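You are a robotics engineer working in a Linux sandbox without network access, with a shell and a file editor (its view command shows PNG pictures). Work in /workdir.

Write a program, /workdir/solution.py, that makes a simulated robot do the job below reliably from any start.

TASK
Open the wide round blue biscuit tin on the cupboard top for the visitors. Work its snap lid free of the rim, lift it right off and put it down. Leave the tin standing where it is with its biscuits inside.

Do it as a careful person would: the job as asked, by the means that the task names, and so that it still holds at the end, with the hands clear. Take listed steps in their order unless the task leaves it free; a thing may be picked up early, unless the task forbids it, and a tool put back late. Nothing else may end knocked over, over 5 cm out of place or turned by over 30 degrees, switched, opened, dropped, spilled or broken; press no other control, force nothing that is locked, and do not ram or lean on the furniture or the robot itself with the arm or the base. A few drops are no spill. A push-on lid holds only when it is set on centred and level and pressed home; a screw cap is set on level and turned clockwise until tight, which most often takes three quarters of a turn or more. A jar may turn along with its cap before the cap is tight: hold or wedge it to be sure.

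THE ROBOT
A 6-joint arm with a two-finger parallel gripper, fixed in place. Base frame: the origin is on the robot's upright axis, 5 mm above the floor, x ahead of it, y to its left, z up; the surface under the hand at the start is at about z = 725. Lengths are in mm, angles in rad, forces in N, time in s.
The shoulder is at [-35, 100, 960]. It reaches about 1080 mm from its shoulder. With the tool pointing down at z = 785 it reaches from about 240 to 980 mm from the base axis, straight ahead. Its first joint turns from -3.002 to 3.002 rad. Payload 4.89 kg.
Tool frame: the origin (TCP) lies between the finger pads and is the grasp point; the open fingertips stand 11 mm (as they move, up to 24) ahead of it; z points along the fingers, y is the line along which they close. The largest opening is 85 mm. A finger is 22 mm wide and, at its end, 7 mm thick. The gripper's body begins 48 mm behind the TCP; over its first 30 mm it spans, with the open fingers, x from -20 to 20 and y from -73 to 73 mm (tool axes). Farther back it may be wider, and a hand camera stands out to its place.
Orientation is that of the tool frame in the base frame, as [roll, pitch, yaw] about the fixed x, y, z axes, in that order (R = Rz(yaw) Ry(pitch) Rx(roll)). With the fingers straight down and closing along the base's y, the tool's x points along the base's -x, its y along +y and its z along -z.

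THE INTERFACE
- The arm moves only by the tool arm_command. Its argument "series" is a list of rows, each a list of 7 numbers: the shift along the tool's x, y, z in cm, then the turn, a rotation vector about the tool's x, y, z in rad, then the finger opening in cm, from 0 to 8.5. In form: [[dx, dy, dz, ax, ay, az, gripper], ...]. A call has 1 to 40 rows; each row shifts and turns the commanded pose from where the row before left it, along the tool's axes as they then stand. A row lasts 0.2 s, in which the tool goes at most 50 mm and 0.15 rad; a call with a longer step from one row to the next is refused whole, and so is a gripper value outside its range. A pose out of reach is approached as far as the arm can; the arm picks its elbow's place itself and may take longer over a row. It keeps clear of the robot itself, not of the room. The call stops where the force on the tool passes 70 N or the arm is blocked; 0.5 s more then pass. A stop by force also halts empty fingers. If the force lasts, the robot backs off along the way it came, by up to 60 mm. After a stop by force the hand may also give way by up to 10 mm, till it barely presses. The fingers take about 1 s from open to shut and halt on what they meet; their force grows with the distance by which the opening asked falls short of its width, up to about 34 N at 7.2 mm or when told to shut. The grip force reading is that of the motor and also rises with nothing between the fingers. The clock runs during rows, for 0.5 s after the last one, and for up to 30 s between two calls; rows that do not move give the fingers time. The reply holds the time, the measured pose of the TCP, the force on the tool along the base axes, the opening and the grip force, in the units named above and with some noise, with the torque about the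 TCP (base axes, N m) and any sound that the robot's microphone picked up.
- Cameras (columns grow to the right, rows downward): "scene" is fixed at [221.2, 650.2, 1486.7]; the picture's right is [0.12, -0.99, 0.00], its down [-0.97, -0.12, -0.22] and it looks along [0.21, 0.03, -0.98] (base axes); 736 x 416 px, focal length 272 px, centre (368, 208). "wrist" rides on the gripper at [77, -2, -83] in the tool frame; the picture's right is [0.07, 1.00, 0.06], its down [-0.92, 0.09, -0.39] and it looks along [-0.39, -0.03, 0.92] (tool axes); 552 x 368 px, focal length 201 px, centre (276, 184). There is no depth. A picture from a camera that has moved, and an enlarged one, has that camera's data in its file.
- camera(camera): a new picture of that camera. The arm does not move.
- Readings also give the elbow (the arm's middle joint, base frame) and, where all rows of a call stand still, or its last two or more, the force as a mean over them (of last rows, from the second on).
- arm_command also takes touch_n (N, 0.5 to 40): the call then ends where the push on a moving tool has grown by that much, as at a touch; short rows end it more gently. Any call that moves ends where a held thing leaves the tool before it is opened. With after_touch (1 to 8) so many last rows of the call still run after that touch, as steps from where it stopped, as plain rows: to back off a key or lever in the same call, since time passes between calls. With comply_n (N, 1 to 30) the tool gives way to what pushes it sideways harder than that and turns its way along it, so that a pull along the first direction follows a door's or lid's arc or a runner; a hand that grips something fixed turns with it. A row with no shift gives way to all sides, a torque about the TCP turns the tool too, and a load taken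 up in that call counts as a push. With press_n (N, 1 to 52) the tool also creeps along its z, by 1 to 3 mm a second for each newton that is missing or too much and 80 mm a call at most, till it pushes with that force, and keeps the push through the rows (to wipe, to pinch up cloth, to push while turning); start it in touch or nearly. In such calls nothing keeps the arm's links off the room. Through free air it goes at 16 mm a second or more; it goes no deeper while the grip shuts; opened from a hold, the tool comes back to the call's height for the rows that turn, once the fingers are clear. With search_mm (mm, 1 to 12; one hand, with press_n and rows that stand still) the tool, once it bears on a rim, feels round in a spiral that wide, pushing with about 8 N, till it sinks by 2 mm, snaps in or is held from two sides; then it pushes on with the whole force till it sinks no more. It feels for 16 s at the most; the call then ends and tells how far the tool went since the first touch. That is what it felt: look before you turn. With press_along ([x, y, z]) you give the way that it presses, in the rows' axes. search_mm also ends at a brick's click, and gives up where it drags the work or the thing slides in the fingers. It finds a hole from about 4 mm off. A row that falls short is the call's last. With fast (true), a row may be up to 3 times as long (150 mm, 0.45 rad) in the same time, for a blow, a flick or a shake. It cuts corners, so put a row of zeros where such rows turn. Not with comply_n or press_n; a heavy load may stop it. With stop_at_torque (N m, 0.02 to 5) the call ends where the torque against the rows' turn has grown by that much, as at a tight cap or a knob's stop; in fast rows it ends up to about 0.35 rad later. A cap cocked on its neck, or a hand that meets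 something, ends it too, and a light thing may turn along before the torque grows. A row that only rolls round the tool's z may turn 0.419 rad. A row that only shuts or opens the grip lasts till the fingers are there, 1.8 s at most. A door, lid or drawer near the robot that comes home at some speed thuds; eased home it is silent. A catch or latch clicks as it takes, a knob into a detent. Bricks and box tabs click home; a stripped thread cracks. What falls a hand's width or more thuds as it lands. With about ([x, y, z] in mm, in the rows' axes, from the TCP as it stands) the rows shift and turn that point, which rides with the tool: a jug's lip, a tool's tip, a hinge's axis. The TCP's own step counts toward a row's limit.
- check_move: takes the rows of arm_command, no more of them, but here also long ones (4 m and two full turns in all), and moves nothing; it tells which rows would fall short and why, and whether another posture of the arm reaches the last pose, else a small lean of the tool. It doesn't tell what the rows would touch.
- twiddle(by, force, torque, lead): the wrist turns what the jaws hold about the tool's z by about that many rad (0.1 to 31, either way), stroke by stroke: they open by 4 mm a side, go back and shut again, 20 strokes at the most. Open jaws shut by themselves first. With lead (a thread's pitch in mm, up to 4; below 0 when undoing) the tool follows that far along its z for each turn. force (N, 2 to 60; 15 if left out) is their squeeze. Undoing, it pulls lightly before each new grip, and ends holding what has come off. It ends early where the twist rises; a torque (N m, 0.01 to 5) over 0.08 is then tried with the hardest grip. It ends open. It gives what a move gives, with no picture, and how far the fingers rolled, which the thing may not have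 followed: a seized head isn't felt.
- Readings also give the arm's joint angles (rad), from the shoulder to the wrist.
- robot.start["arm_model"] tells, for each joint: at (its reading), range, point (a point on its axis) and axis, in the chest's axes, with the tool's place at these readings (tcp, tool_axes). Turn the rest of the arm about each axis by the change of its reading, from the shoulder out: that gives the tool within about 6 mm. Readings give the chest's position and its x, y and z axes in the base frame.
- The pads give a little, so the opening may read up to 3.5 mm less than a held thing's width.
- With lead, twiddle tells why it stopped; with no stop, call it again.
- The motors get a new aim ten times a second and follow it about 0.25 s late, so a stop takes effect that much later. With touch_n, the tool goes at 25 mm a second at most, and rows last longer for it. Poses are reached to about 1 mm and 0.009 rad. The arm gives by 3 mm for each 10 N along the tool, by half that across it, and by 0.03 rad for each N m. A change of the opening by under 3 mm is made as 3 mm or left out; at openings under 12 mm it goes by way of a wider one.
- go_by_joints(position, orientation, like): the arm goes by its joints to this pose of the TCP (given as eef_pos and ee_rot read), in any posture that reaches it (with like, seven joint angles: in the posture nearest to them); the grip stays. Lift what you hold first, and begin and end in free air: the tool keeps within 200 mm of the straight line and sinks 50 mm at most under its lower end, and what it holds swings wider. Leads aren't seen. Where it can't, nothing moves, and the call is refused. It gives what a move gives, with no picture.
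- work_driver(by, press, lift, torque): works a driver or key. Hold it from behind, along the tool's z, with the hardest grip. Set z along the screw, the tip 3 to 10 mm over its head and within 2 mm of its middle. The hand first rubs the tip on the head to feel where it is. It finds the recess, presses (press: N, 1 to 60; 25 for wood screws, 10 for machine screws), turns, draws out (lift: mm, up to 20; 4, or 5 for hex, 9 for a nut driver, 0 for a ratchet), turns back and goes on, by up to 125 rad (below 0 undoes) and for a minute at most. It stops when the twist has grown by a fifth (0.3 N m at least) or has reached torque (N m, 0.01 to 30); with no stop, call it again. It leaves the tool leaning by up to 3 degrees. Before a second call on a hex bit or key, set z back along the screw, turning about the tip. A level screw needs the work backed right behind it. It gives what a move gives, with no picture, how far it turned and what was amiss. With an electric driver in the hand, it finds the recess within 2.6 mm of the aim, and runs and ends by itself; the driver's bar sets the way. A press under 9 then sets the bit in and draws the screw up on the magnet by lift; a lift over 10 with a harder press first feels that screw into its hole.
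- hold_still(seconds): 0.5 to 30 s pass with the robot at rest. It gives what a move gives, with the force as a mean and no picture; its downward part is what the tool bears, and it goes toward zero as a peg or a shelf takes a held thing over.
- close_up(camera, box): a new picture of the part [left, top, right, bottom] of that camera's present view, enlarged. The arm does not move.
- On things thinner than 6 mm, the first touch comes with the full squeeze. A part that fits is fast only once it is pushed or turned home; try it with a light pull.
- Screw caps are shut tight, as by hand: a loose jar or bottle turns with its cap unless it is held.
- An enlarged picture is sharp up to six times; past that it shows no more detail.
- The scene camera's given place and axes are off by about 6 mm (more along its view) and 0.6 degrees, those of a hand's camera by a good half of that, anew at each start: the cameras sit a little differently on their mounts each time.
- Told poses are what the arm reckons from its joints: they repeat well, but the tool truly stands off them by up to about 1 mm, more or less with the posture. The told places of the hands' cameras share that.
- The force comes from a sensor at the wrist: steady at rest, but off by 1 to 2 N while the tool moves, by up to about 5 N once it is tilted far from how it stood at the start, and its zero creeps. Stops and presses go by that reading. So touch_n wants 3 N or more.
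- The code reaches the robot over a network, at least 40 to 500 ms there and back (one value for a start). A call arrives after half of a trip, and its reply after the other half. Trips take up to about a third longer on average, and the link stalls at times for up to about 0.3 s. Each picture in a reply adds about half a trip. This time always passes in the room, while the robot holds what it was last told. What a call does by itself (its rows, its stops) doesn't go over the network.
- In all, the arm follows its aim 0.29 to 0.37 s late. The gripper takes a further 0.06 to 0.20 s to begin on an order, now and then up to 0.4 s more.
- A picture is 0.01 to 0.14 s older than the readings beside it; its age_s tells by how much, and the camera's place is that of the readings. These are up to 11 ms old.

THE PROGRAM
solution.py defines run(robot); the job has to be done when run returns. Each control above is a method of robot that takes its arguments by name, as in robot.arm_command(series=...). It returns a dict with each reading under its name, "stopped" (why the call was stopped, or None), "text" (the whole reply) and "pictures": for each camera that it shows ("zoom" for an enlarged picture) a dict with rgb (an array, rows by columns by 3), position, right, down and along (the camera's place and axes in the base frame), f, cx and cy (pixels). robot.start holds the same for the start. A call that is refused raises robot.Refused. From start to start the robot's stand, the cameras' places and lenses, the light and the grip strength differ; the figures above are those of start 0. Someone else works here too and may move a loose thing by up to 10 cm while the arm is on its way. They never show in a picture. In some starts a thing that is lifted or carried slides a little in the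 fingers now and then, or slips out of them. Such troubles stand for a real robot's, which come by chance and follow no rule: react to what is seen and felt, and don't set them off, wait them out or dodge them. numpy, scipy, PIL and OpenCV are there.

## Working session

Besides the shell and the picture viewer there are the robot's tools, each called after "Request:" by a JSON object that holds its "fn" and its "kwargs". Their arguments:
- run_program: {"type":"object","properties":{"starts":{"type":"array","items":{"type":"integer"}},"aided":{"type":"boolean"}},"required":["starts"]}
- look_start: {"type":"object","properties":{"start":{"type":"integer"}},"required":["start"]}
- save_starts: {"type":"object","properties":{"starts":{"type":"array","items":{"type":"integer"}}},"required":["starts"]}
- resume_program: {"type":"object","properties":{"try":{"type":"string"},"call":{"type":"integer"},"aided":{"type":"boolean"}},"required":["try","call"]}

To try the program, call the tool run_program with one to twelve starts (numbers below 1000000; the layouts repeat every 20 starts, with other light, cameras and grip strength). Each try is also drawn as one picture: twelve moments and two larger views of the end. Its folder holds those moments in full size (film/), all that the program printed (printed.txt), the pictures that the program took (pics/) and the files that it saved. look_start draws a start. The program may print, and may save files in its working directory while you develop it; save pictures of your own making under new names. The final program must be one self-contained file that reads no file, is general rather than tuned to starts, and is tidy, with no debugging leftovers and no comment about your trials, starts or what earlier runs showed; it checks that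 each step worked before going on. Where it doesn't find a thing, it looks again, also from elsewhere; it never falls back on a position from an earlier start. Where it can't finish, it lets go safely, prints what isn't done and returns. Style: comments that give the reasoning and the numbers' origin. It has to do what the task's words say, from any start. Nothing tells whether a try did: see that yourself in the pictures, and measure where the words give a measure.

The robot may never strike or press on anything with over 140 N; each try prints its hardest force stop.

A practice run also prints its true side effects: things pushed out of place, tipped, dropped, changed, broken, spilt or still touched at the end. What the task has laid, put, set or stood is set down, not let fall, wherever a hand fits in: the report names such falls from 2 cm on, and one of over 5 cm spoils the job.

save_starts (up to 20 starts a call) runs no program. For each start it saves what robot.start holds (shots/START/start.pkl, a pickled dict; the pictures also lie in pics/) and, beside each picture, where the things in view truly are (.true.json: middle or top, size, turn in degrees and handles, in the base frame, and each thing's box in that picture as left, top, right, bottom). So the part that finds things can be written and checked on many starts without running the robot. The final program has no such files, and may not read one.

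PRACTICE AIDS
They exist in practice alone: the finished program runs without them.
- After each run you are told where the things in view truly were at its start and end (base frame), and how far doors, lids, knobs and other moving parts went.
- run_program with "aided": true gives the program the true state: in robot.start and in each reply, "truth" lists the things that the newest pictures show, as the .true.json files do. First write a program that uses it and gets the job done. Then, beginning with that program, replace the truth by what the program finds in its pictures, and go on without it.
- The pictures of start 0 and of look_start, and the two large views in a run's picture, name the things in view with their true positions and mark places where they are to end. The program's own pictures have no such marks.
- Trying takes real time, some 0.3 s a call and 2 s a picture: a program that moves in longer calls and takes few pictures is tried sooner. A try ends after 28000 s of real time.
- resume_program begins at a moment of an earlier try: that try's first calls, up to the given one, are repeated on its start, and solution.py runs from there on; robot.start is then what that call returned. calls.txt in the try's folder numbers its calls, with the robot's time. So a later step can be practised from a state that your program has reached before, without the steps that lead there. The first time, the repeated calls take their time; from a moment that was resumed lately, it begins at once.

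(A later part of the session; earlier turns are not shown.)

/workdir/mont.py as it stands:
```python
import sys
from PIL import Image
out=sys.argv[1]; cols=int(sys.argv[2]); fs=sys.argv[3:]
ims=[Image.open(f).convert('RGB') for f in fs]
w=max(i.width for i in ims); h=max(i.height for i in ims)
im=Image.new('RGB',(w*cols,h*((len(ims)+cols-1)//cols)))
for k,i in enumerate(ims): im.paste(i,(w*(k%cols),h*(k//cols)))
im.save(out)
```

Request:
{"fn": "run_program", "kwargs": {"starts": [1000,1001,1002,1003,1004,1005,1006,1007,1008,1009,1010,1011]}}

```text
start 1000: the program ran to its end; ended at 156 s after 73 calls; force stops 0; side effects: none; picture: runs/016_start1000/film.png
truly, at the start (base frame, mm): biscuit tin middle [580.0, 634.0, 767.0], turned -92.0 degrees; lid middle [584.0, 358.0, 935.0], turned -132.0 degrees; lid middle [586.0, 476.0, 935.0], turned -60.0 degrees; paper cup middle [464.0, 438.0, 781.0], turned 13.0 degrees; tea towel middle [405.0, 262.0, 728.0], its own corners [[243.0, 383.0, 722.0], [245.0, 378.0, 725.0], [251.0, 379.0, 729.0], [256.0, 379.0, 731.0]], 27% lying open; water bottle middle [584.0, 358.0, 831.0], turned -132.0 degrees; paper cup middle [342.0, 570.0, 781.0], turned -165.0 degrees; water bottle middle [586.0, 476.0, 831.0], turned -60.0 degrees; lid middle [580.0, 634.0, 813.0], turned -92.0 degrees
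truly, at the end (base frame, mm): biscuit tin middle [580.0, 634.0, 767.0], turned -92.0 degrees; lid middle [584.0, 358.0, 935.0], turned -132.0 degrees; lid middle [586.0, 476.0, 935.0], turned -60.0 degrees; water bottle middle [584.0, 358.0, 831.0], turned -132.0 degrees; lid middle [576.0, 198.0, 746.0], turned -94.0 degrees; water bottle middle [586.0, 476.0, 831.0], turned -60.0 degrees; tea towel middle [405.0, 263.0, 728.0], its own corners [[243.0, 383.0, 724.0], [244.0, 378.0, 726.0], [251.0, 379.0, 729.0], [256.0, 379.0, 731.0]], 26% lying open; paper cup middle [464.0, 438.0, 781.0], turned 13.0 degrees
The tin stands open in its place, and its lid lies on the cupboard top.

start 1001: the program ran to its end; ended at 142 s after 69 calls; force stops 0; side effects: none; picture: runs/016_start1001/film.png
truly, at the start (base frame, mm): biscuit tin middle [517.0, 646.0, 765.0], turned -89.0 degrees; paper cup middle [365.0, 473.0, 779.0], turned 61.0 degrees; lid middle [537.0, 371.0, 933.0], turned -129.0 degrees; tea towel middle [364.0, 265.0, 725.0], its own corners [[195.0, 376.0, 720.0], [197.0, 372.0, 723.0], [203.0, 373.0, 727.0], [208.0, 373.0, 729.0]], 27% lying open; paper cup middle [287.0, 578.0, 779.0], turned -147.0 degrees; water bottle middle [537.0, 371.0, 829.0], turned -129.0 degrees; lid middle [616.0, 488.0, 933.0], turned -26.0 degrees; paper cup middle [314.0, 702.0, 779.0], turned -26.0 degrees; water bottle middle [616.0, 488.0, 829.0], turned -26.0 degrees
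truly, at the end (base frame, mm): biscuit tin middle [517.0, 646.0, 765.0], turned -89.0 degrees; lid middle [537.0, 371.0, 933.0], turned -129.0 degrees; water bottle middle [537.0, 371.0, 829.0], turned -129.0 degrees; lid middle [616.0, 488.0, 933.0], turned -26.0 degrees; lid middle [533.0, 213.0, 743.0], turned -89.0 degrees; water bottle middle [616.0, 488.0, 829.0], turned -26.0 degrees; tea towel middle [364.0, 266.0, 725.0], its own corners [[195.0, 376.0, 720.0], [197.0, 372.0, 723.0], [203.0, 373.0, 727.0], [208.0, 373.0, 729.0]], 26% lying open; paper cup middle [365.0, 473.0, 779.0], turned 61.0 degrees
The tin stands open in its place, and its lid lies on the cupboard top.

start 1002: the program ran to its end; ended at 142 s after 67 calls; force stops 0; side effects: none; picture: runs/016_start1002/film.png
truly, at the start (base frame, mm): biscuit tin middle [521.0, 636.0, 771.0], turned -88.0 degrees; lid middle [547.0, 362.0, 939.0], turned -128.0 degrees; lid middle [595.0, 495.0, 939.0], turned -70.0 degrees; paper cup middle [323.0, 528.0, 785.0], turned 171.0 degrees; paper cup middle [431.0, 484.0, 785.0], turned 28.0 degrees; lid middle [521.0, 636.0, 817.0], turned -88.0 degrees; paper cup middle [344.0, 669.0, 785.0], turned -37.0 degrees; water bottle middle [547.0, 362.0, 835.0], turned -128.0 degrees; water bottle middle [595.0, 495.0, 835.0], turned -70.0 degrees; tea towel middle [376.0, 252.0, 732.0], its own corners [[205.0, 360.0, 726.0], [207.0, 355.0, 729.0], [213.0, 356.0, 733.0], [218.0, 357.0, 735.0]], 27% lying open
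truly, at the end (base frame, mm): biscuit tin middle [521.0, 636.0, 771.0], turned -88.0 degrees; lid middle [547.0, 362.0, 939.0], turned -128.0 degrees; water bottle middle [547.0, 362.0, 835.0], turned -128.0 degrees; lid middle [595.0, 495.0, 939.0], turned -70.0 degrees; lid middle [550.0, 206.0, 750.0], turned -88.0 degrees; water bottle middle [595.0, 495.0, 835.0], turned -70.0 degrees; tea towel middle [376.0, 254.0, 732.0], its own corners [[205.0, 360.0, 728.0], [206.0, 356.0, 730.0], [213.0, 357.0, 733.0], [218.0, 357.0, 735.0]], 26% lying open; paper cup middle [431.0, 484.0, 785.0], turned 28.0 degrees
The tin stands open in its place, and its lid lies on the cupboard top.

start 1003: the program ran to its end; ended at 144 s after 69 calls; force stops 0; side effects: none; picture: runs/016_start1003/film.png
truly, at the start (base frame, mm): biscuit tin middle [603.0, 606.0, 781.0], turned -95.0 degrees; lid middle [594.0, 330.0, 948.0], turned -135.0 degrees; tea towel middle [411.0, 243.0, 741.0], its own corners [[255.0, 371.0, 736.0], [256.0, 366.0, 738.0], [262.0, 367.0, 743.0], [267.0, 367.0, 744.0]], 27% lying open; paper cup middle [494.0, 428.0, 795.0], turned 16.0 degrees; paper cup middle [429.0, 595.0, 795.0], turned -100.0 degrees; water bottle middle [594.0, 330.0, 845.0], turned -135.0 degrees; lid middle [673.0, 410.0, 948.0], turned -119.0 degrees
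truly, at the end (base frame, mm): biscuit tin middle [603.0, 606.0, 781.0], turned -95.0 degrees; lid middle [594.0, 330.0, 948.0], turned -135.0 degrees; lid middle [673.0, 410.0, 948.0], turned -119.0 degrees; water bottle middle [594.0, 330.0, 845.0], turned -135.0 degrees; lid middle [576.0, 172.0, 759.0], turned -94.0 degrees; water bottle middle [673.0, 410.0, 845.0], turned -119.0 degrees; tea towel middle [410.0, 244.0, 741.0], its own corners [[255.0, 371.0, 736.0], [256.0, 366.0, 739.0], [262.0, 367.0, 742.0], [267.0, 367.0, 744.0]], 26% lying open; paper cup middle [494.0, 428.0, 795.0], turned 16.0 degrees
The tin stands open in its place, and its lid lies on the cupboard top.

start 1004: the program ran to its end; ended at 136 s after 68 calls; force stops 0; side effects: none; picture: runs/016_start1004/film.png
truly, at the start (base frame, mm): biscuit tin middle [489.0, 672.0, 766.0], turned -84.0 degrees; lid middle [534.0, 401.0, 934.0], turned -124.0 degrees; paper cup middle [354.0, 472.0, 780.0], turned 78.0 degrees; water bottle middle [534.0, 401.0, 830.0], turned -124.0 degrees; lid middle [569.0, 534.0, 934.0], turned -45.0 degrees; water bottle middle [569.0, 534.0, 830.0], turned -45.0 degrees; tea towel middle [371.0, 279.0, 727.0], its own corners [[193.0, 374.0, 721.0], [196.0, 370.0, 724.0], [202.0, 372.0, 728.0], [207.0, 372.0, 730.0]], 27% lying open; paper cup middle [331.0, 599.0, 780.0], turned -136.0 degrees; lid middle [489.0, 672.0, 812.0], turned -84.0 degrees; paper cup middle [284.0, 709.0, 780.0], turned 9.0 degrees
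truly, at the end (base frame, mm): biscuit tin middle [489.0, 672.0, 766.0], turned -84.0 degrees; lid middle [534.0, 401.0, 934.0], turned -124.0 degrees; water bottle middle [534.0, 401.0, 830.0], turned -124.0 degrees; lid middle [569.0, 534.0, 934.0], turned -45.0 degrees; lid middle [554.0, 246.0, 745.0], turned -83.0 degrees; water bottle middle [569.0, 534.0, 830.0], turned -45.0 degrees; tea towel middle [371.0, 279.0, 727.0], its own corners [[193.0, 374.0, 723.0], [195.0, 370.0, 725.0], [202.0, 372.0, 728.0], [207.0, 372.0, 730.0]], 26% lying open; paper cup middle [354.0, 472.0, 780.0], turned 78.0 degrees
The tin stands open in its place, and its lid lies on the cupboard top.

start 1005: the program ran to its end; ended at 143 s after 68 calls; force stops 0; side effects: none; picture: runs/016_start1005/film.png
truly, at the start (base frame, mm): biscuit tin middle [506.0, 731.0, 780.0], turned -84.0 degrees; paper cup middle [313.0, 637.0, 793.0], turned -175.0 degrees
truly, at the end (base frame, mm): biscuit tin middle [506.0, 731.0, 780.0], turned -84.0 degrees; lid middle [551.0, 459.0, 947.0], turned -124.0 degrees; lid middle [561.0, 575.0, 947.0], turned -51.0 degrees; water bottle middle [551.0, 459.0, 844.0], turned -124.0 degrees; lid middle [569.0, 300.0, 758.0], turned -84.0 degrees; water bottle middle [561.0, 575.0, 844.0], turned -51.0 degrees; tea towel middle [388.0, 338.0, 740.0], its own corners [[210.0, 432.0, 736.0], [212.0, 428.0, 738.0], [218.0, 430.0, 741.0], [223.0, 430.0, 743.0]], 26% lying open; paper cup middle [419.0, 570.0, 793.0], turned 67.0 degrees
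The tin stands open in its place, and its lid lies on the cupboard top.

start 1006: the program ran to its end; ended at 130 s after 67 calls; force stops 0; side effects: none; picture: runs/016_start1006/film.png
truly, at the start (base frame, mm): biscuit tin middle [490.0, 682.0, 774.0], turned -86.0 degrees; paper cup middle [276.0, 597.0, 788.0], turned -123.0 degrees; paper cup middle [404.0, 483.0, 788.0], turned 59.0 degrees; paper cup middle [285.0, 767.0, 788.0], turned -70.0 degrees; lid middle [526.0, 409.0, 941.0], turned -126.0 degrees; lid middle [555.0, 538.0, 941.0], turned -2.0 degrees; lid middle [490.0, 682.0, 819.0], turned -86.0 degrees
truly, at the end (base frame, mm): biscuit tin middle [490.0, 681.0, 774.0], turned -86.0 degrees; lid middle [526.0, 409.0, 941.0], turned -126.0 degrees; water bottle middle [526.0, 409.0, 838.0], turned -126.0 degrees; lid middle [555.0, 538.0, 941.0], turned -2.0 degrees; lid middle [534.0, 249.0, 752.0], turned -86.0 degrees; water bottle middle [555.0, 538.0, 838.0], turned -2.0 degrees; tea towel middle [358.0, 295.0, 734.0], its own corners [[184.0, 394.0, 729.0], [186.0, 389.0, 732.0], [192.0, 391.0, 735.0], [197.0, 391.0, 737.0]], 25% lying open; paper cup middle [404.0, 483.0, 788.0], turned 59.0 degrees
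The tin stands open in its place, and its lid lies on the cupboard top.

start 1007: the program ran to its end; ended at 125 s after 69 calls; force stops 0; side effects: none; picture: runs/016_start1007/film.png
truly, at the start (base frame, mm): biscuit tin middle [572.0, 724.0, 776.0], turned -89.0 degrees; paper cup middle [365.0, 611.0, 790.0], turned -166.0 degrees; tea towel middle [422.0, 342.0, 736.0], its own corners [[252.0, 451.0, 731.0], [254.0, 447.0, 734.0], [260.0, 448.0, 738.0], [265.0, 448.0, 740.0]], 27% lying open; paper cup middle [310.0, 748.0, 790.0], turned -94.0 degrees
truly, at the end (base frame, mm): biscuit tin middle [572.0, 724.0, 776.0], turned -89.0 degrees; lid middle [594.0, 449.0, 944.0], turned -128.0 degrees; water bottle middle [594.0, 449.0, 840.0], turned -128.0 degrees; lid middle [644.0, 575.0, 944.0], turned -79.0 degrees; lid middle [593.0, 289.0, 754.0], turned -88.0 degrees; water bottle middle [644.0, 575.0, 840.0], turned -79.0 degrees; tea towel middle [422.0, 344.0, 736.0], its own corners [[252.0, 451.0, 730.0], [254.0, 447.0, 733.0], [260.0, 448.0, 738.0], [265.0, 448.0, 740.0]], 25% lying open; paper cup middle [488.0, 544.0, 790.0], turned -35.0 degrees
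The tin stands open in its place, and its lid lies on the cupboard top.

start 1008: the program ran to its end; ended at 153 s after 72 calls; force stops 0; side effects: none; picture: runs/016_start1008/film.png
truly, at the start (base frame, mm): biscuit tin middle [501.0, 707.0, 780.0], turned -85.0 degrees; paper cup middle [237.0, 742.0, 794.0], turned -65.0 degrees; paper cup middle [328.0, 596.0, 794.0], turned -172.0 degrees; paper cup middle [421.0, 522.0, 794.0], turned -2.0 degrees
truly, at the end (base frame, mm): biscuit tin middle [502.0, 707.0, 780.0], turned -85.0 degrees; lid middle [539.0, 434.0, 948.0], turned -125.0 degrees; water bottle middle [539.0, 434.0, 844.0], turned -125.0 degrees; lid middle [583.0, 564.0, 948.0], turned -37.0 degrees; lid middle [548.0, 276.0, 758.0], turned -87.0 degrees; water bottle middle [583.0, 564.0, 844.0], turned -37.0 degrees; tea towel middle [373.0, 317.0, 740.0], its own corners [[197.0, 417.0, 737.0], [199.0, 412.0, 739.0], [206.0, 414.0, 742.0], [211.0, 414.0, 744.0]], 26% lying open; paper cup middle [421.0, 522.0, 794.0], turned -2.0 degrees
The tin stands open in its place, and its lid lies on the cupboard top.

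start 1009: the program ran to its end; ended at 133 s after 67 calls; force stops 0; side effects: none; picture: runs/016_start1009/film.png
truly, at the start (base frame, mm): biscuit tin middle [620.0, 645.0, 776.0], turned -95.0 degrees; lid middle [610.0, 370.0, 943.0], turned -135.0 degrees; lid middle [599.0, 458.0, 943.0], turned -60.0 degrees; water bottle middle [610.0, 370.0, 840.0], turned -135.0 degrees; tea towel middle [426.0, 283.0, 736.0], its own corners [[271.0, 412.0, 731.0], [272.0, 407.0, 733.0], [279.0, 408.0, 737.0], [283.0, 407.0, 739.0]], 27% lying open; water bottle middle [599.0, 458.0, 840.0], turned -60.0 degrees
truly, at the end (base frame, mm): biscuit tin middle [620.0, 645.0, 776.0], turned -95.0 degrees; lid middle [610.0, 370.0, 943.0], turned -135.0 degrees; lid middle [599.0, 458.0, 943.0], turned -60.0 degrees; water bottle middle [610.0, 370.0, 840.0], turned -135.0 degrees; lid middle [595.0, 211.0, 754.0], turned -95.0 degrees; water bottle middle [599.0, 458.0, 840.0], turned -60.0 degrees; tea towel middle [426.0, 284.0, 736.0], its own corners [[270.0, 412.0, 732.0], [272.0, 408.0, 734.0], [278.0, 408.0, 737.0], [283.0, 408.0, 739.0]], 26% lying open; paper cup middle [504.0, 519.0, 789.0], turned -19.0 degrees
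The tin stands open in its place, and its lid lies on the cupboard top.

start 1010: the program ran to its end; ended at 132 s after 68 calls; force stops 0; side effects: none; picture: runs/016_start1010/film.png
truly, at the start (base frame, mm): biscuit tin middle [582.0, 632.0, 768.0], turned -90.0 degrees; paper cup middle [345.0, 577.0, 782.0], turned -156.0 degrees; paper cup middle [391.0, 680.0, 782.0], turned -21.0 degrees
truly, at the end (base frame, mm): biscuit tin middle [582.0, 632.0, 768.0], turned -90.0 degrees; lid middle [596.0, 357.0, 936.0], turned -130.0 degrees; water bottle middle [596.0, 357.0, 832.0], turned -130.0 degrees; lid middle [661.0, 489.0, 936.0], turned -21.0 degrees; lid middle [591.0, 197.0, 746.0], turned -92.0 degrees; tea towel middle [421.0, 255.0, 728.0], its own corners [[255.0, 368.0, 723.0], [256.0, 363.0, 726.0], [263.0, 365.0, 730.0], [267.0, 365.0, 732.0]], 25% lying open; water bottle middle [661.0, 489.0, 832.0], turned -21.0 degrees; paper cup middle [466.0, 457.0, 782.0], turned 22.0 degrees
The tin stands open in its place, and its lid lies on the cupboard top.

start 1011: the program ran to its end; ended at 175 s after 96 calls; force stops 0; side effects: none; picture: runs/016_start1011/film.png
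truly, at the start (base frame, mm): biscuit tin middle [504.0, 678.0, 767.0], turned -85.0 degrees; paper cup middle [284.0, 572.0, 781.0], turned -95.0 degrees
truly, at the end (base frame, mm): biscuit tin middle [505.0, 678.0, 767.0], turned -85.0 degrees; lid middle [543.0, 406.0, 935.0], turned -125.0 degrees; lid middle [596.0, 482.0, 935.0], turned -7.0 degrees; water bottle middle [543.0, 406.0, 831.0], turned -125.0 degrees; lid middle [551.0, 248.0, 745.0], turned -100.0 degrees; water bottle middle [596.0, 482.0, 831.0], turned -7.0 degrees; tea towel middle [377.0, 289.0, 727.0], its own corners [[202.0, 388.0, 724.0], [204.0, 383.0, 726.0], [210.0, 385.0, 729.0], [214.0, 385.0, 731.0]], 26% lying open; paper cup middle [446.0, 516.0, 781.0], turned 18.0 degrees
The lid slipped out of the fingers; looking for it again.
The tin stands open in its place, and its lid lies on the cupboard top.
```

View /workdir/runs/016_start1011/film.png

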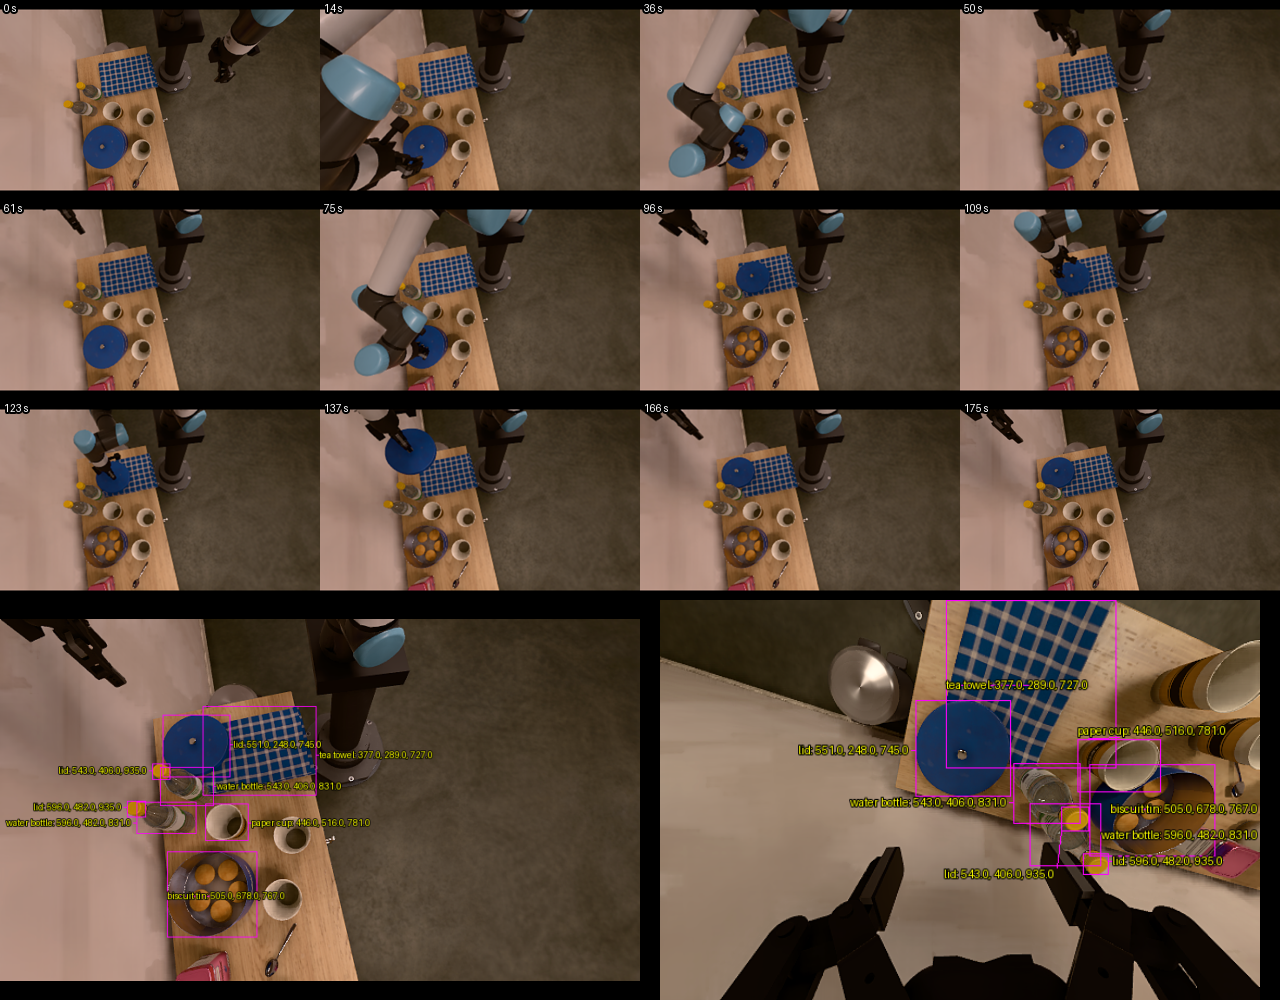

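```bash
cd /workdir && cat runs/016_start1011/calls.txt | cut -c1-260; cat runs/016_start1011/printed.txt; ls runs/016_start1011/pics runs/016_start1011
```

```text
1 1.8 s arm_command
2 6.8 s arm_command
3 10.8 s arm_command
4 10.9 s camera
5 13.7 s arm_command
6 13.8 s camera
7 15.8 s arm_command
8 15.9 s camera
9 17.7 s arm_command
10 17.9 s camera
11 23.3 s arm_command
12 23.4 s camera
13 26.7 s arm_command
14 26.8 s camera
15 30.2 s arm_command
16 30.3 s camera
17 32.1 s arm_command
18 34.1 s arm_command
19 34.2 s camera
20 36.4 s arm_command
21 41.0 s arm_command
22 42.9 s arm_command
23 45.7 s arm_command
24 49.6 s arm_command
25 49.7 s camera
26 51.7 s arm_command
27 51.8 s camera
28 54.0 s arm_command
29 54.1 s camera
30 56.1 s arm_command
31 56.2 s camera
32 59.0 s arm_command
33 59.0 s camera
34 61.1 s arm_command
35 61.1 s camera
36 66.0 s arm_command
37 68.3 s arm_command
38 70.3 s arm_command
39 70.4 s camera
40 72.6 s arm_command
41 75.1 s arm_command
42 76.5 s hold_still
43 77.8 s arm_command
44 79.4 s arm_command
45 81.8 s arm_command
46 83.1 s hold_still
47 85.3 s arm_command
48 86.7 s hold_still
49 90.0 s arm_command
50 90.2 s camera
51 96.0 s arm_command
52 97.7 s arm_command
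53 99.3 s arm_command
54 101.4 s arm_command
55 101.5 s camera
56 103.5 s arm_command
57 103.6 s camera
58 105.8 s arm_command
59 105.9 s camera
60 109.3 s arm_command
61 109.3 s camera
62 112.7 s arm_command
63 112.8 s camera
64 114.6 s arm_command
65 116.5 s arm_command
66 116.6 s camera
67 118.8 s arm_command
68 121.4 s arm_command
69 122.8 s hold_still
70 124.3 s arm_command
71 125.7 s arm_command
72 128.2 s arm_command
73 129.6 s hold_still
74 131.8 s arm_command
75 133.1 s hold_still
76 137.3 s arm_command
77 137.4 s camera
78 140.0 s arm_command
79 140.1 s camera
80 143.9 s arm_command
81 144.0 s camera
82 147.8 s arm_command
83 147.8 s camera
84 151.7 s arm_command
85 151.7 s camera
86 155.6 s arm_command
87 155.7 s camera
88 159.4 s arm_command
89 159.4 s camera
90 161.1 s arm_command
91 163.0 s arm_command
92 166.2 s arm_command
93 170.5 s arm_command
94 170.6 s camera
95 175.0 s arm_command
96 175.1 s camera
The lid slipped out of the fingers; looking for it again.
The tin stands open in its place, and its lid lies on the cupboard top.
runs/016_start1011:
calls.txt
film
film.png
pics
printed.txt
solution.py

runs/016_start1011/pics:
000_scene.json
000_scene.png
000_wrist.json
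000_wrist.png
005_wrist.json
005_wrist.png
008_wrist.json
008_wrist.png
010_wrist.json
010_wrist.png
012_wrist.json
012_wrist.png
015_wrist.json
015_wrist.png
017_wrist.json
017_wrist.png
020_wrist.json
020_wrist.png
023_wrist.json
023_wrist.png
032_wrist.json
032_wrist.png
034_wrist.json
034_wrist.png
036_wrist.json
036_wrist.png
039_wrist.json
039_wrist.png
041_wrist.json
041_wrist.png
043_wrist.json
043_wrist.png
049_wrist.json
049_wrist.png
063_wrist.json
063_wrist.png
070_wrist.json
070_wrist.png
072_wrist.json
072_wrist.png
074_wrist.json
074_wrist.png
077_wrist.json
077_wrist.png
079_wrist.json
079_wrist.png
083_wrist.json
083_wrist.png
097_wrist.json
097_wrist.png
099_wrist.json
099_wrist.png
101_wrist.json
101_wrist.png
104_wrist.json
104_wrist.png
106_wrist.json
106_wrist.png
109_wrist.json
109_wrist.png
111_wrist.json
111_wrist.png
117_wrist.json
117_wrist.png
120_wrist.json
120_wrist.png
```

```bash
cd /workdir && P=runs/016_start1011/pics; python3 mont.py v.png 3 $P/049_wrist.png $P/063_wrist.png $P/070_wrist.png $P/097_wrist.png $P/111_wrist.png $P/120_wrist.png; cat dbg.py; cat build.sh; cat showlog.py; cat slip.py; ls runs/016_start1011/film
```

```text
# ---- debug wrapper (development only)
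import pickle as _pk
_run=run
_LOG=[]
def _note(*a): _LOG.append(('note',a,None))
def _wrap(owner,name):
    f=getattr(owner,name) if not isinstance(owner,dict) else owner[name]
    def g(*a,**k):
        r=f(*a,**k)
        with np.printoptions(precision=3,suppress=True,linewidth=200): _note(name,repr(r))
        return r
    if isinstance(owner,dict): owner[name]=g
    else: setattr(owner,name,g)
for _n in('fit_lid','triangulate_knob','blue_discs','knob_near'): _wrap(globals(),_n)
for _n in('find_spots','grip','lower','work_free'): _wrap(Job,_n)
for _n in('roomiest','roomiest_on_wood'): _wrap(RoomMap,_n)
class _Spy:
    def __init__(s,r): s._r=r; s.start=r.start; s.Refused=r.Refused; _LOG.append(('start',{},r.start))
    def __getattr__(s,n):
        def f(**k):
            r=getattr(s._r,n)(**k); _LOG.append((n,k,r)); return r
        return f
def run(robot):
    try: _run(_Spy(robot))
    finally: _pk.dump(_LOG,open('log.pkl','wb'))
cat src/a_head.py src/b_lid.py src/c_room.py src/d_arm.py src/e_job.py "$@" > solution.py; python3 -c "import ast;ast.parse(open('solution.py').read())"
import pickle,sys
L=pickle.load(open(sys.argv[1]+'/log.pkl','rb')); i=0
lo=int(sys.argv[2]) if len(sys.argv)>2 else 0; hi=int(sys.argv[3]) if len(sys.argv)>3 else 999
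for n,k,l in L:
    if n not in('note','start'): i+=1
    if not lo<=i<=hi: continue
    if n=='note':
        if k[0]!='knob_near' or k[1]=='None': print('      ',k[0],k[1].replace('array','').replace('np.float64','').replace('np.float32','').replace('  ',' ')[:230])
    elif 'eef_pos' in l:
        extra=[x[:90] for x in l['text'].split('\n') if not x.startswith(('time','eef_pos','ee_rot','contact_force','torque','opening','gripper_force','joint','elbow','chest','mean'))]
        print(i,l['time'],l['eef_pos'],'F',l['contact_force'],'o',l['opening'],*extra)
import pickle,sys,numpy as np
for d in sys.argv[1:]:
    L=pickle.load(open(d+'/log.pkl','rb'))
    out=[]
    for e in L:
        l=e[2] if isinstance(e,tuple) else e
        if not l or 'eef_pos' not in l or l['opening']>25: continue
        lid=[o for o in l.get('truth',[]) if o['name']=='lid' and o['size'][0]>150]
        if lid: out.append(f"{l['time']:.0f}s z{l['eef_pos'][2]:.0f} {np.round(np.array(lid[0]['handles'][0])-l['eef_pos']).astype(int).tolist()} {lid[0]['tilt']}d o{l['opening']}".replace(', ',','))
    print(d,' | '.join(out))
00_0s.png
01_14s.png
02_36s.png
03_50s.png
04_61s.png
05_75s.png
06_96s.png
07_109s.png
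08_123s.png
09_137s.png
10_166s.png
11_175s.png
```

View /workdir/v.png

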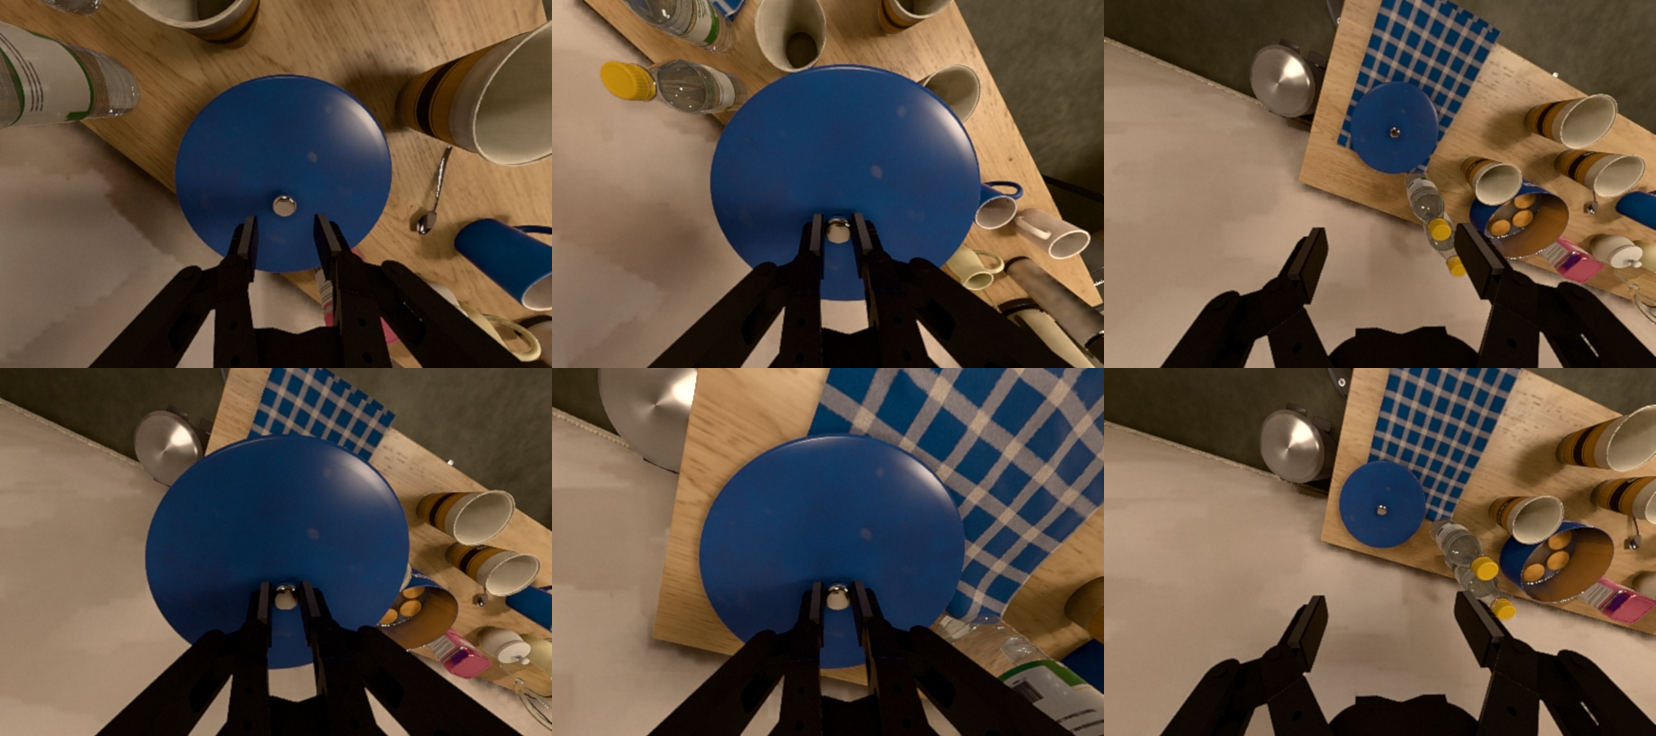

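```bash
cd /workdir && cp solution.py clean_v1.py && cat > solution.py <<'E'
def run(robot):
    s=robot.start
    print(s["text"]); print("stopped:",s["stopped"])
    r=robot.camera(camera="wrist")
    for o in r.get("truth",[]):
        if o["name"]=="lid" and o["size"][0]>150: print(o)
E
```

```text
(no output)
```

Request:
{"fn": "resume_program", "kwargs": {"try": "016_start1011", "call": 49, "aided": true}}

```text
start 1011: the program ran to its end; ended at 90 s after 1 calls; force stops 0; side effects: biscuit tin/cap is still touched; picture: runs/017_start1011/film.png
truly, at the start (base frame, mm): biscuit tin middle [504.0, 678.0, 767.0], turned -85.0 degrees; paper cup middle [284.0, 572.0, 781.0], turned -95.0 degrees
truly, at the end (base frame, mm): biscuit tin middle [505.0, 678.0, 767.0], turned -85.0 degrees; lid middle [505.0, 679.0, 1010.0], turned -87.0 degrees; lid middle [596.0, 482.0, 935.0], turned -7.0 degrees; lid middle [528.0, 871.0, 832.0], turned -85.0 degrees; lid middle [543.0, 406.0, 935.0], turned -125.0 degrees; biscuit middle [501.0, 732.0, 739.0], turned -73.0 degrees; biscuit middle [476.0, 633.0, 739.0], turned 21.0 degrees; biscuit middle [452.0, 691.0, 739.0], turned -26.0 degrees; biscuit middle [500.0, 736.0, 732.0], turned 52.0 degrees; biscuit middle [474.0, 629.0, 732.0], turned 146.0 degrees; water bottle middle [596.0, 482.0, 831.0], turned -7.0 degrees; paper cup middle [446.0, 516.0, 781.0], turned 18.0 degrees; paper cup middle [323.0, 716.0, 781.0], turned -60.0 degrees; tea tin middle [528.0, 871.0, 781.0], turned -85.0 degrees; water bottle middle [543.0, 406.0, 831.0], turned -125.0 degrees; paper cup middle [284.0, 572.0, 781.0], turned -95.0 degrees
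time: 90.0
eef_pos: [505.2, 678.3, 1040.0]
ee_rot: [-3.14, 0.003, -2.206]
contact_force: [-0.5, 0.4, -2.0]
mean force: [-0.24, 0.32, -1.5]
torque: [-0.04, -0.09, -0.02]
opening: 20.4
gripper_force: 24.8
joint angles: [0.824, 0.813, 0.0, 0.681, 1.497, 1.573, -0.112]
elbow: [265.0, 231.9, 1252.0]
joints allow a turn about the tool's z of: [3.142, -2.967]
chest position: [0.0, -0.1, 960.0]
chest axes: [[1.0, 0.0, 0.0], [0.0, 1.0, 0.0], [0.0, 0.0, 1.0]]
stopped: None
{'name': 'lid', 'centre': [505.0, 679.0, 1010.0], 'size': [202.0, 202.0, 34.0], 'yaw': -87.0, 'tilt': 4, 'foot_top_z': [983.0, 1036.0], 'handles': [[505.0, 678.0, 1022.0]]}
```

Request:
{"fn": "resume_program", "kwargs": {"try": "016_start1011", "call": 51, "aided": true}}

```text
start 1011: the program ran to its end; ended at 97 s after 1 calls; force stops 0; side effects: biscuit tin/cap is still touched; picture: runs/018_start1011/film.png
truly, at the start (base frame, mm): biscuit tin middle [504.0, 678.0, 767.0], turned -85.0 degrees; paper cup middle [284.0, 572.0, 781.0], turned -95.0 degrees
truly, at the end (base frame, mm): biscuit tin middle [505.0, 678.0, 767.0], turned -85.0 degrees; lid middle [548.0, 248.0, 1014.0], turned -87.0 degrees; lid middle [543.0, 406.0, 935.0], turned -125.0 degrees; lid middle [596.0, 482.0, 935.0], turned -7.0 degrees; water bottle middle [543.0, 406.0, 831.0], turned -125.0 degrees; water bottle middle [596.0, 482.0, 831.0], turned -7.0 degrees; tea towel middle [377.0, 288.0, 727.0], its own corners [[201.0, 387.0, 722.0], [203.0, 383.0, 725.0], [210.0, 385.0, 729.0], [215.0, 385.0, 731.0]], 27% lying open; paper cup middle [446.0, 516.0, 781.0], turned 18.0 degrees
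time: 96.8
eef_pos: [547.2, 249.1, 1044.3]
ee_rot: [-3.07, 0.007, -2.209]
contact_force: [0.0, 1.1, -1.2]
mean force: [-0.28, 0.61, -1.21]
torque: [-0.13, -0.02, 0.01]
opening: 20.4
gripper_force: 24.8
joint angles: [0.248, 0.101, 0.0, 1.731, 1.883, 1.621, -0.684]
elbow: [100.0, 16.9, 1383.0]
joints allow a turn about the tool's z of: [3.665, -2.269]
chest position: [0.0, -0.1, 960.0]
chest axes: [[1.0, 0.0, 0.0], [0.0, 1.0, 0.0], [0.0, 0.0, 1.0]]
stopped: None
{'name': 'lid', 'centre': [548.0, 248.0, 1014.0], 'size': [202.0, 202.0, 34.0], 'yaw': -87.0, 'tilt': 0, 'foot_top_z': [997.0, 1032.0], 'handles': [[548.0, 248.0, 1027.0]]}
```

```bash
cd /workdir && sh build.sh dbg.py && tail -5 solution.py && cat summ.py
```

```text
            r=getattr(s._r,n)(**k); _LOG.append((n,k,r)); return r
        return f
def run(robot):
    try: _run(_Spy(robot))
    finally: _pk.dump(_LOG,open('log.pkl','wb'))
import pickle,sys,re,numpy as np
def short(s): return re.sub(r'\s+',' ',s.replace('array','').replace('np.float64','').replace('np.float32','').replace('(','').replace(')',''))
for d in sys.argv[1:]:
    try: L=pickle.load(open(d+'/log.pkl','rb'))
    except Exception as e: print(d,e); continue
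    R=[(n,k,l) for n,k,l in L if l is not None]
    t=[l['time'] for n,k,l in R if 'time' in l][-1]
    notes=[k for n,k,l in L if n=='note']
    rooms=[k[0][8:12]+':'+re.sub(r'(\d)\.\d*',r'\1',short(k[1])) for k in notes if k[0].startswith('roomiest')]
    shares=[round(float(re.findall(r'[\d.]+',k[1])[-1]),2) for k in notes if k[0]=='fit_lid']
    heard=[(i,x) for i,(n,k,l) in enumerate(R) for x in l['text'].split('\n') if x.startswith('heard')]
    print('==',d,'t',t,'calls',len(R),open(d+'/printed.txt').read().strip()[:200])
    print('  rooms',' '.join(rooms)); print('  shares',shares,'heard',heard)
    if 'truth' in R[0][2]:
        seen=[]; lid=None; tilts=[]; tin0=None
        for i,(n,k,l) in enumerate(R):
            for o in l.get('truth',[]):
                c=np.array(o['centre']) if 'centre' in o else None
                if c is None: continue
                if o['name']=='lid' and o['size'][0]>150: lid=o; tilts.append(o['tilt']); continue
                if o['name']=='biscuit tin':
                    if tin0 is None: tin0=o
                    elif np.linalg.norm(c-tin['centre'])>1.5: print('  TIN moved at',i,tin['centre'],o['centre'])
                    tin=o
                if o['name'] in('lid','biscuit','biscuit tin'): continue
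                if not any(m==o['name'] and np.linalg.norm(c-p)<4 for m,p,_,_ in seen): seen.append((o['name'],c,i,o))
        from collections import Counter
        cnt=Counter(m for m,_,_,_ in seen)
        print('  things',{m:c for m,c in cnt.items() if c>1}, 'late',[(m,p.tolist(),i) for m,p,i,_ in seen if i>12])
        if lid is None: continue
        cl=min((np.linalg.norm(p[:2]-lid['centre'][:2])-lid['size'][0]/2-o['size'][0]/2,m) for m,p,_,o in seen if 'size' in o and p[2]>650)
        print('  tin',tin0['centre'],tin0['size'],tin0['foot_top_z'],'lid end',lid['centre'],'tilt',lid['tilt'],'max tilt',max(tilts),'clear',round(cl[0]),cl[1])
```

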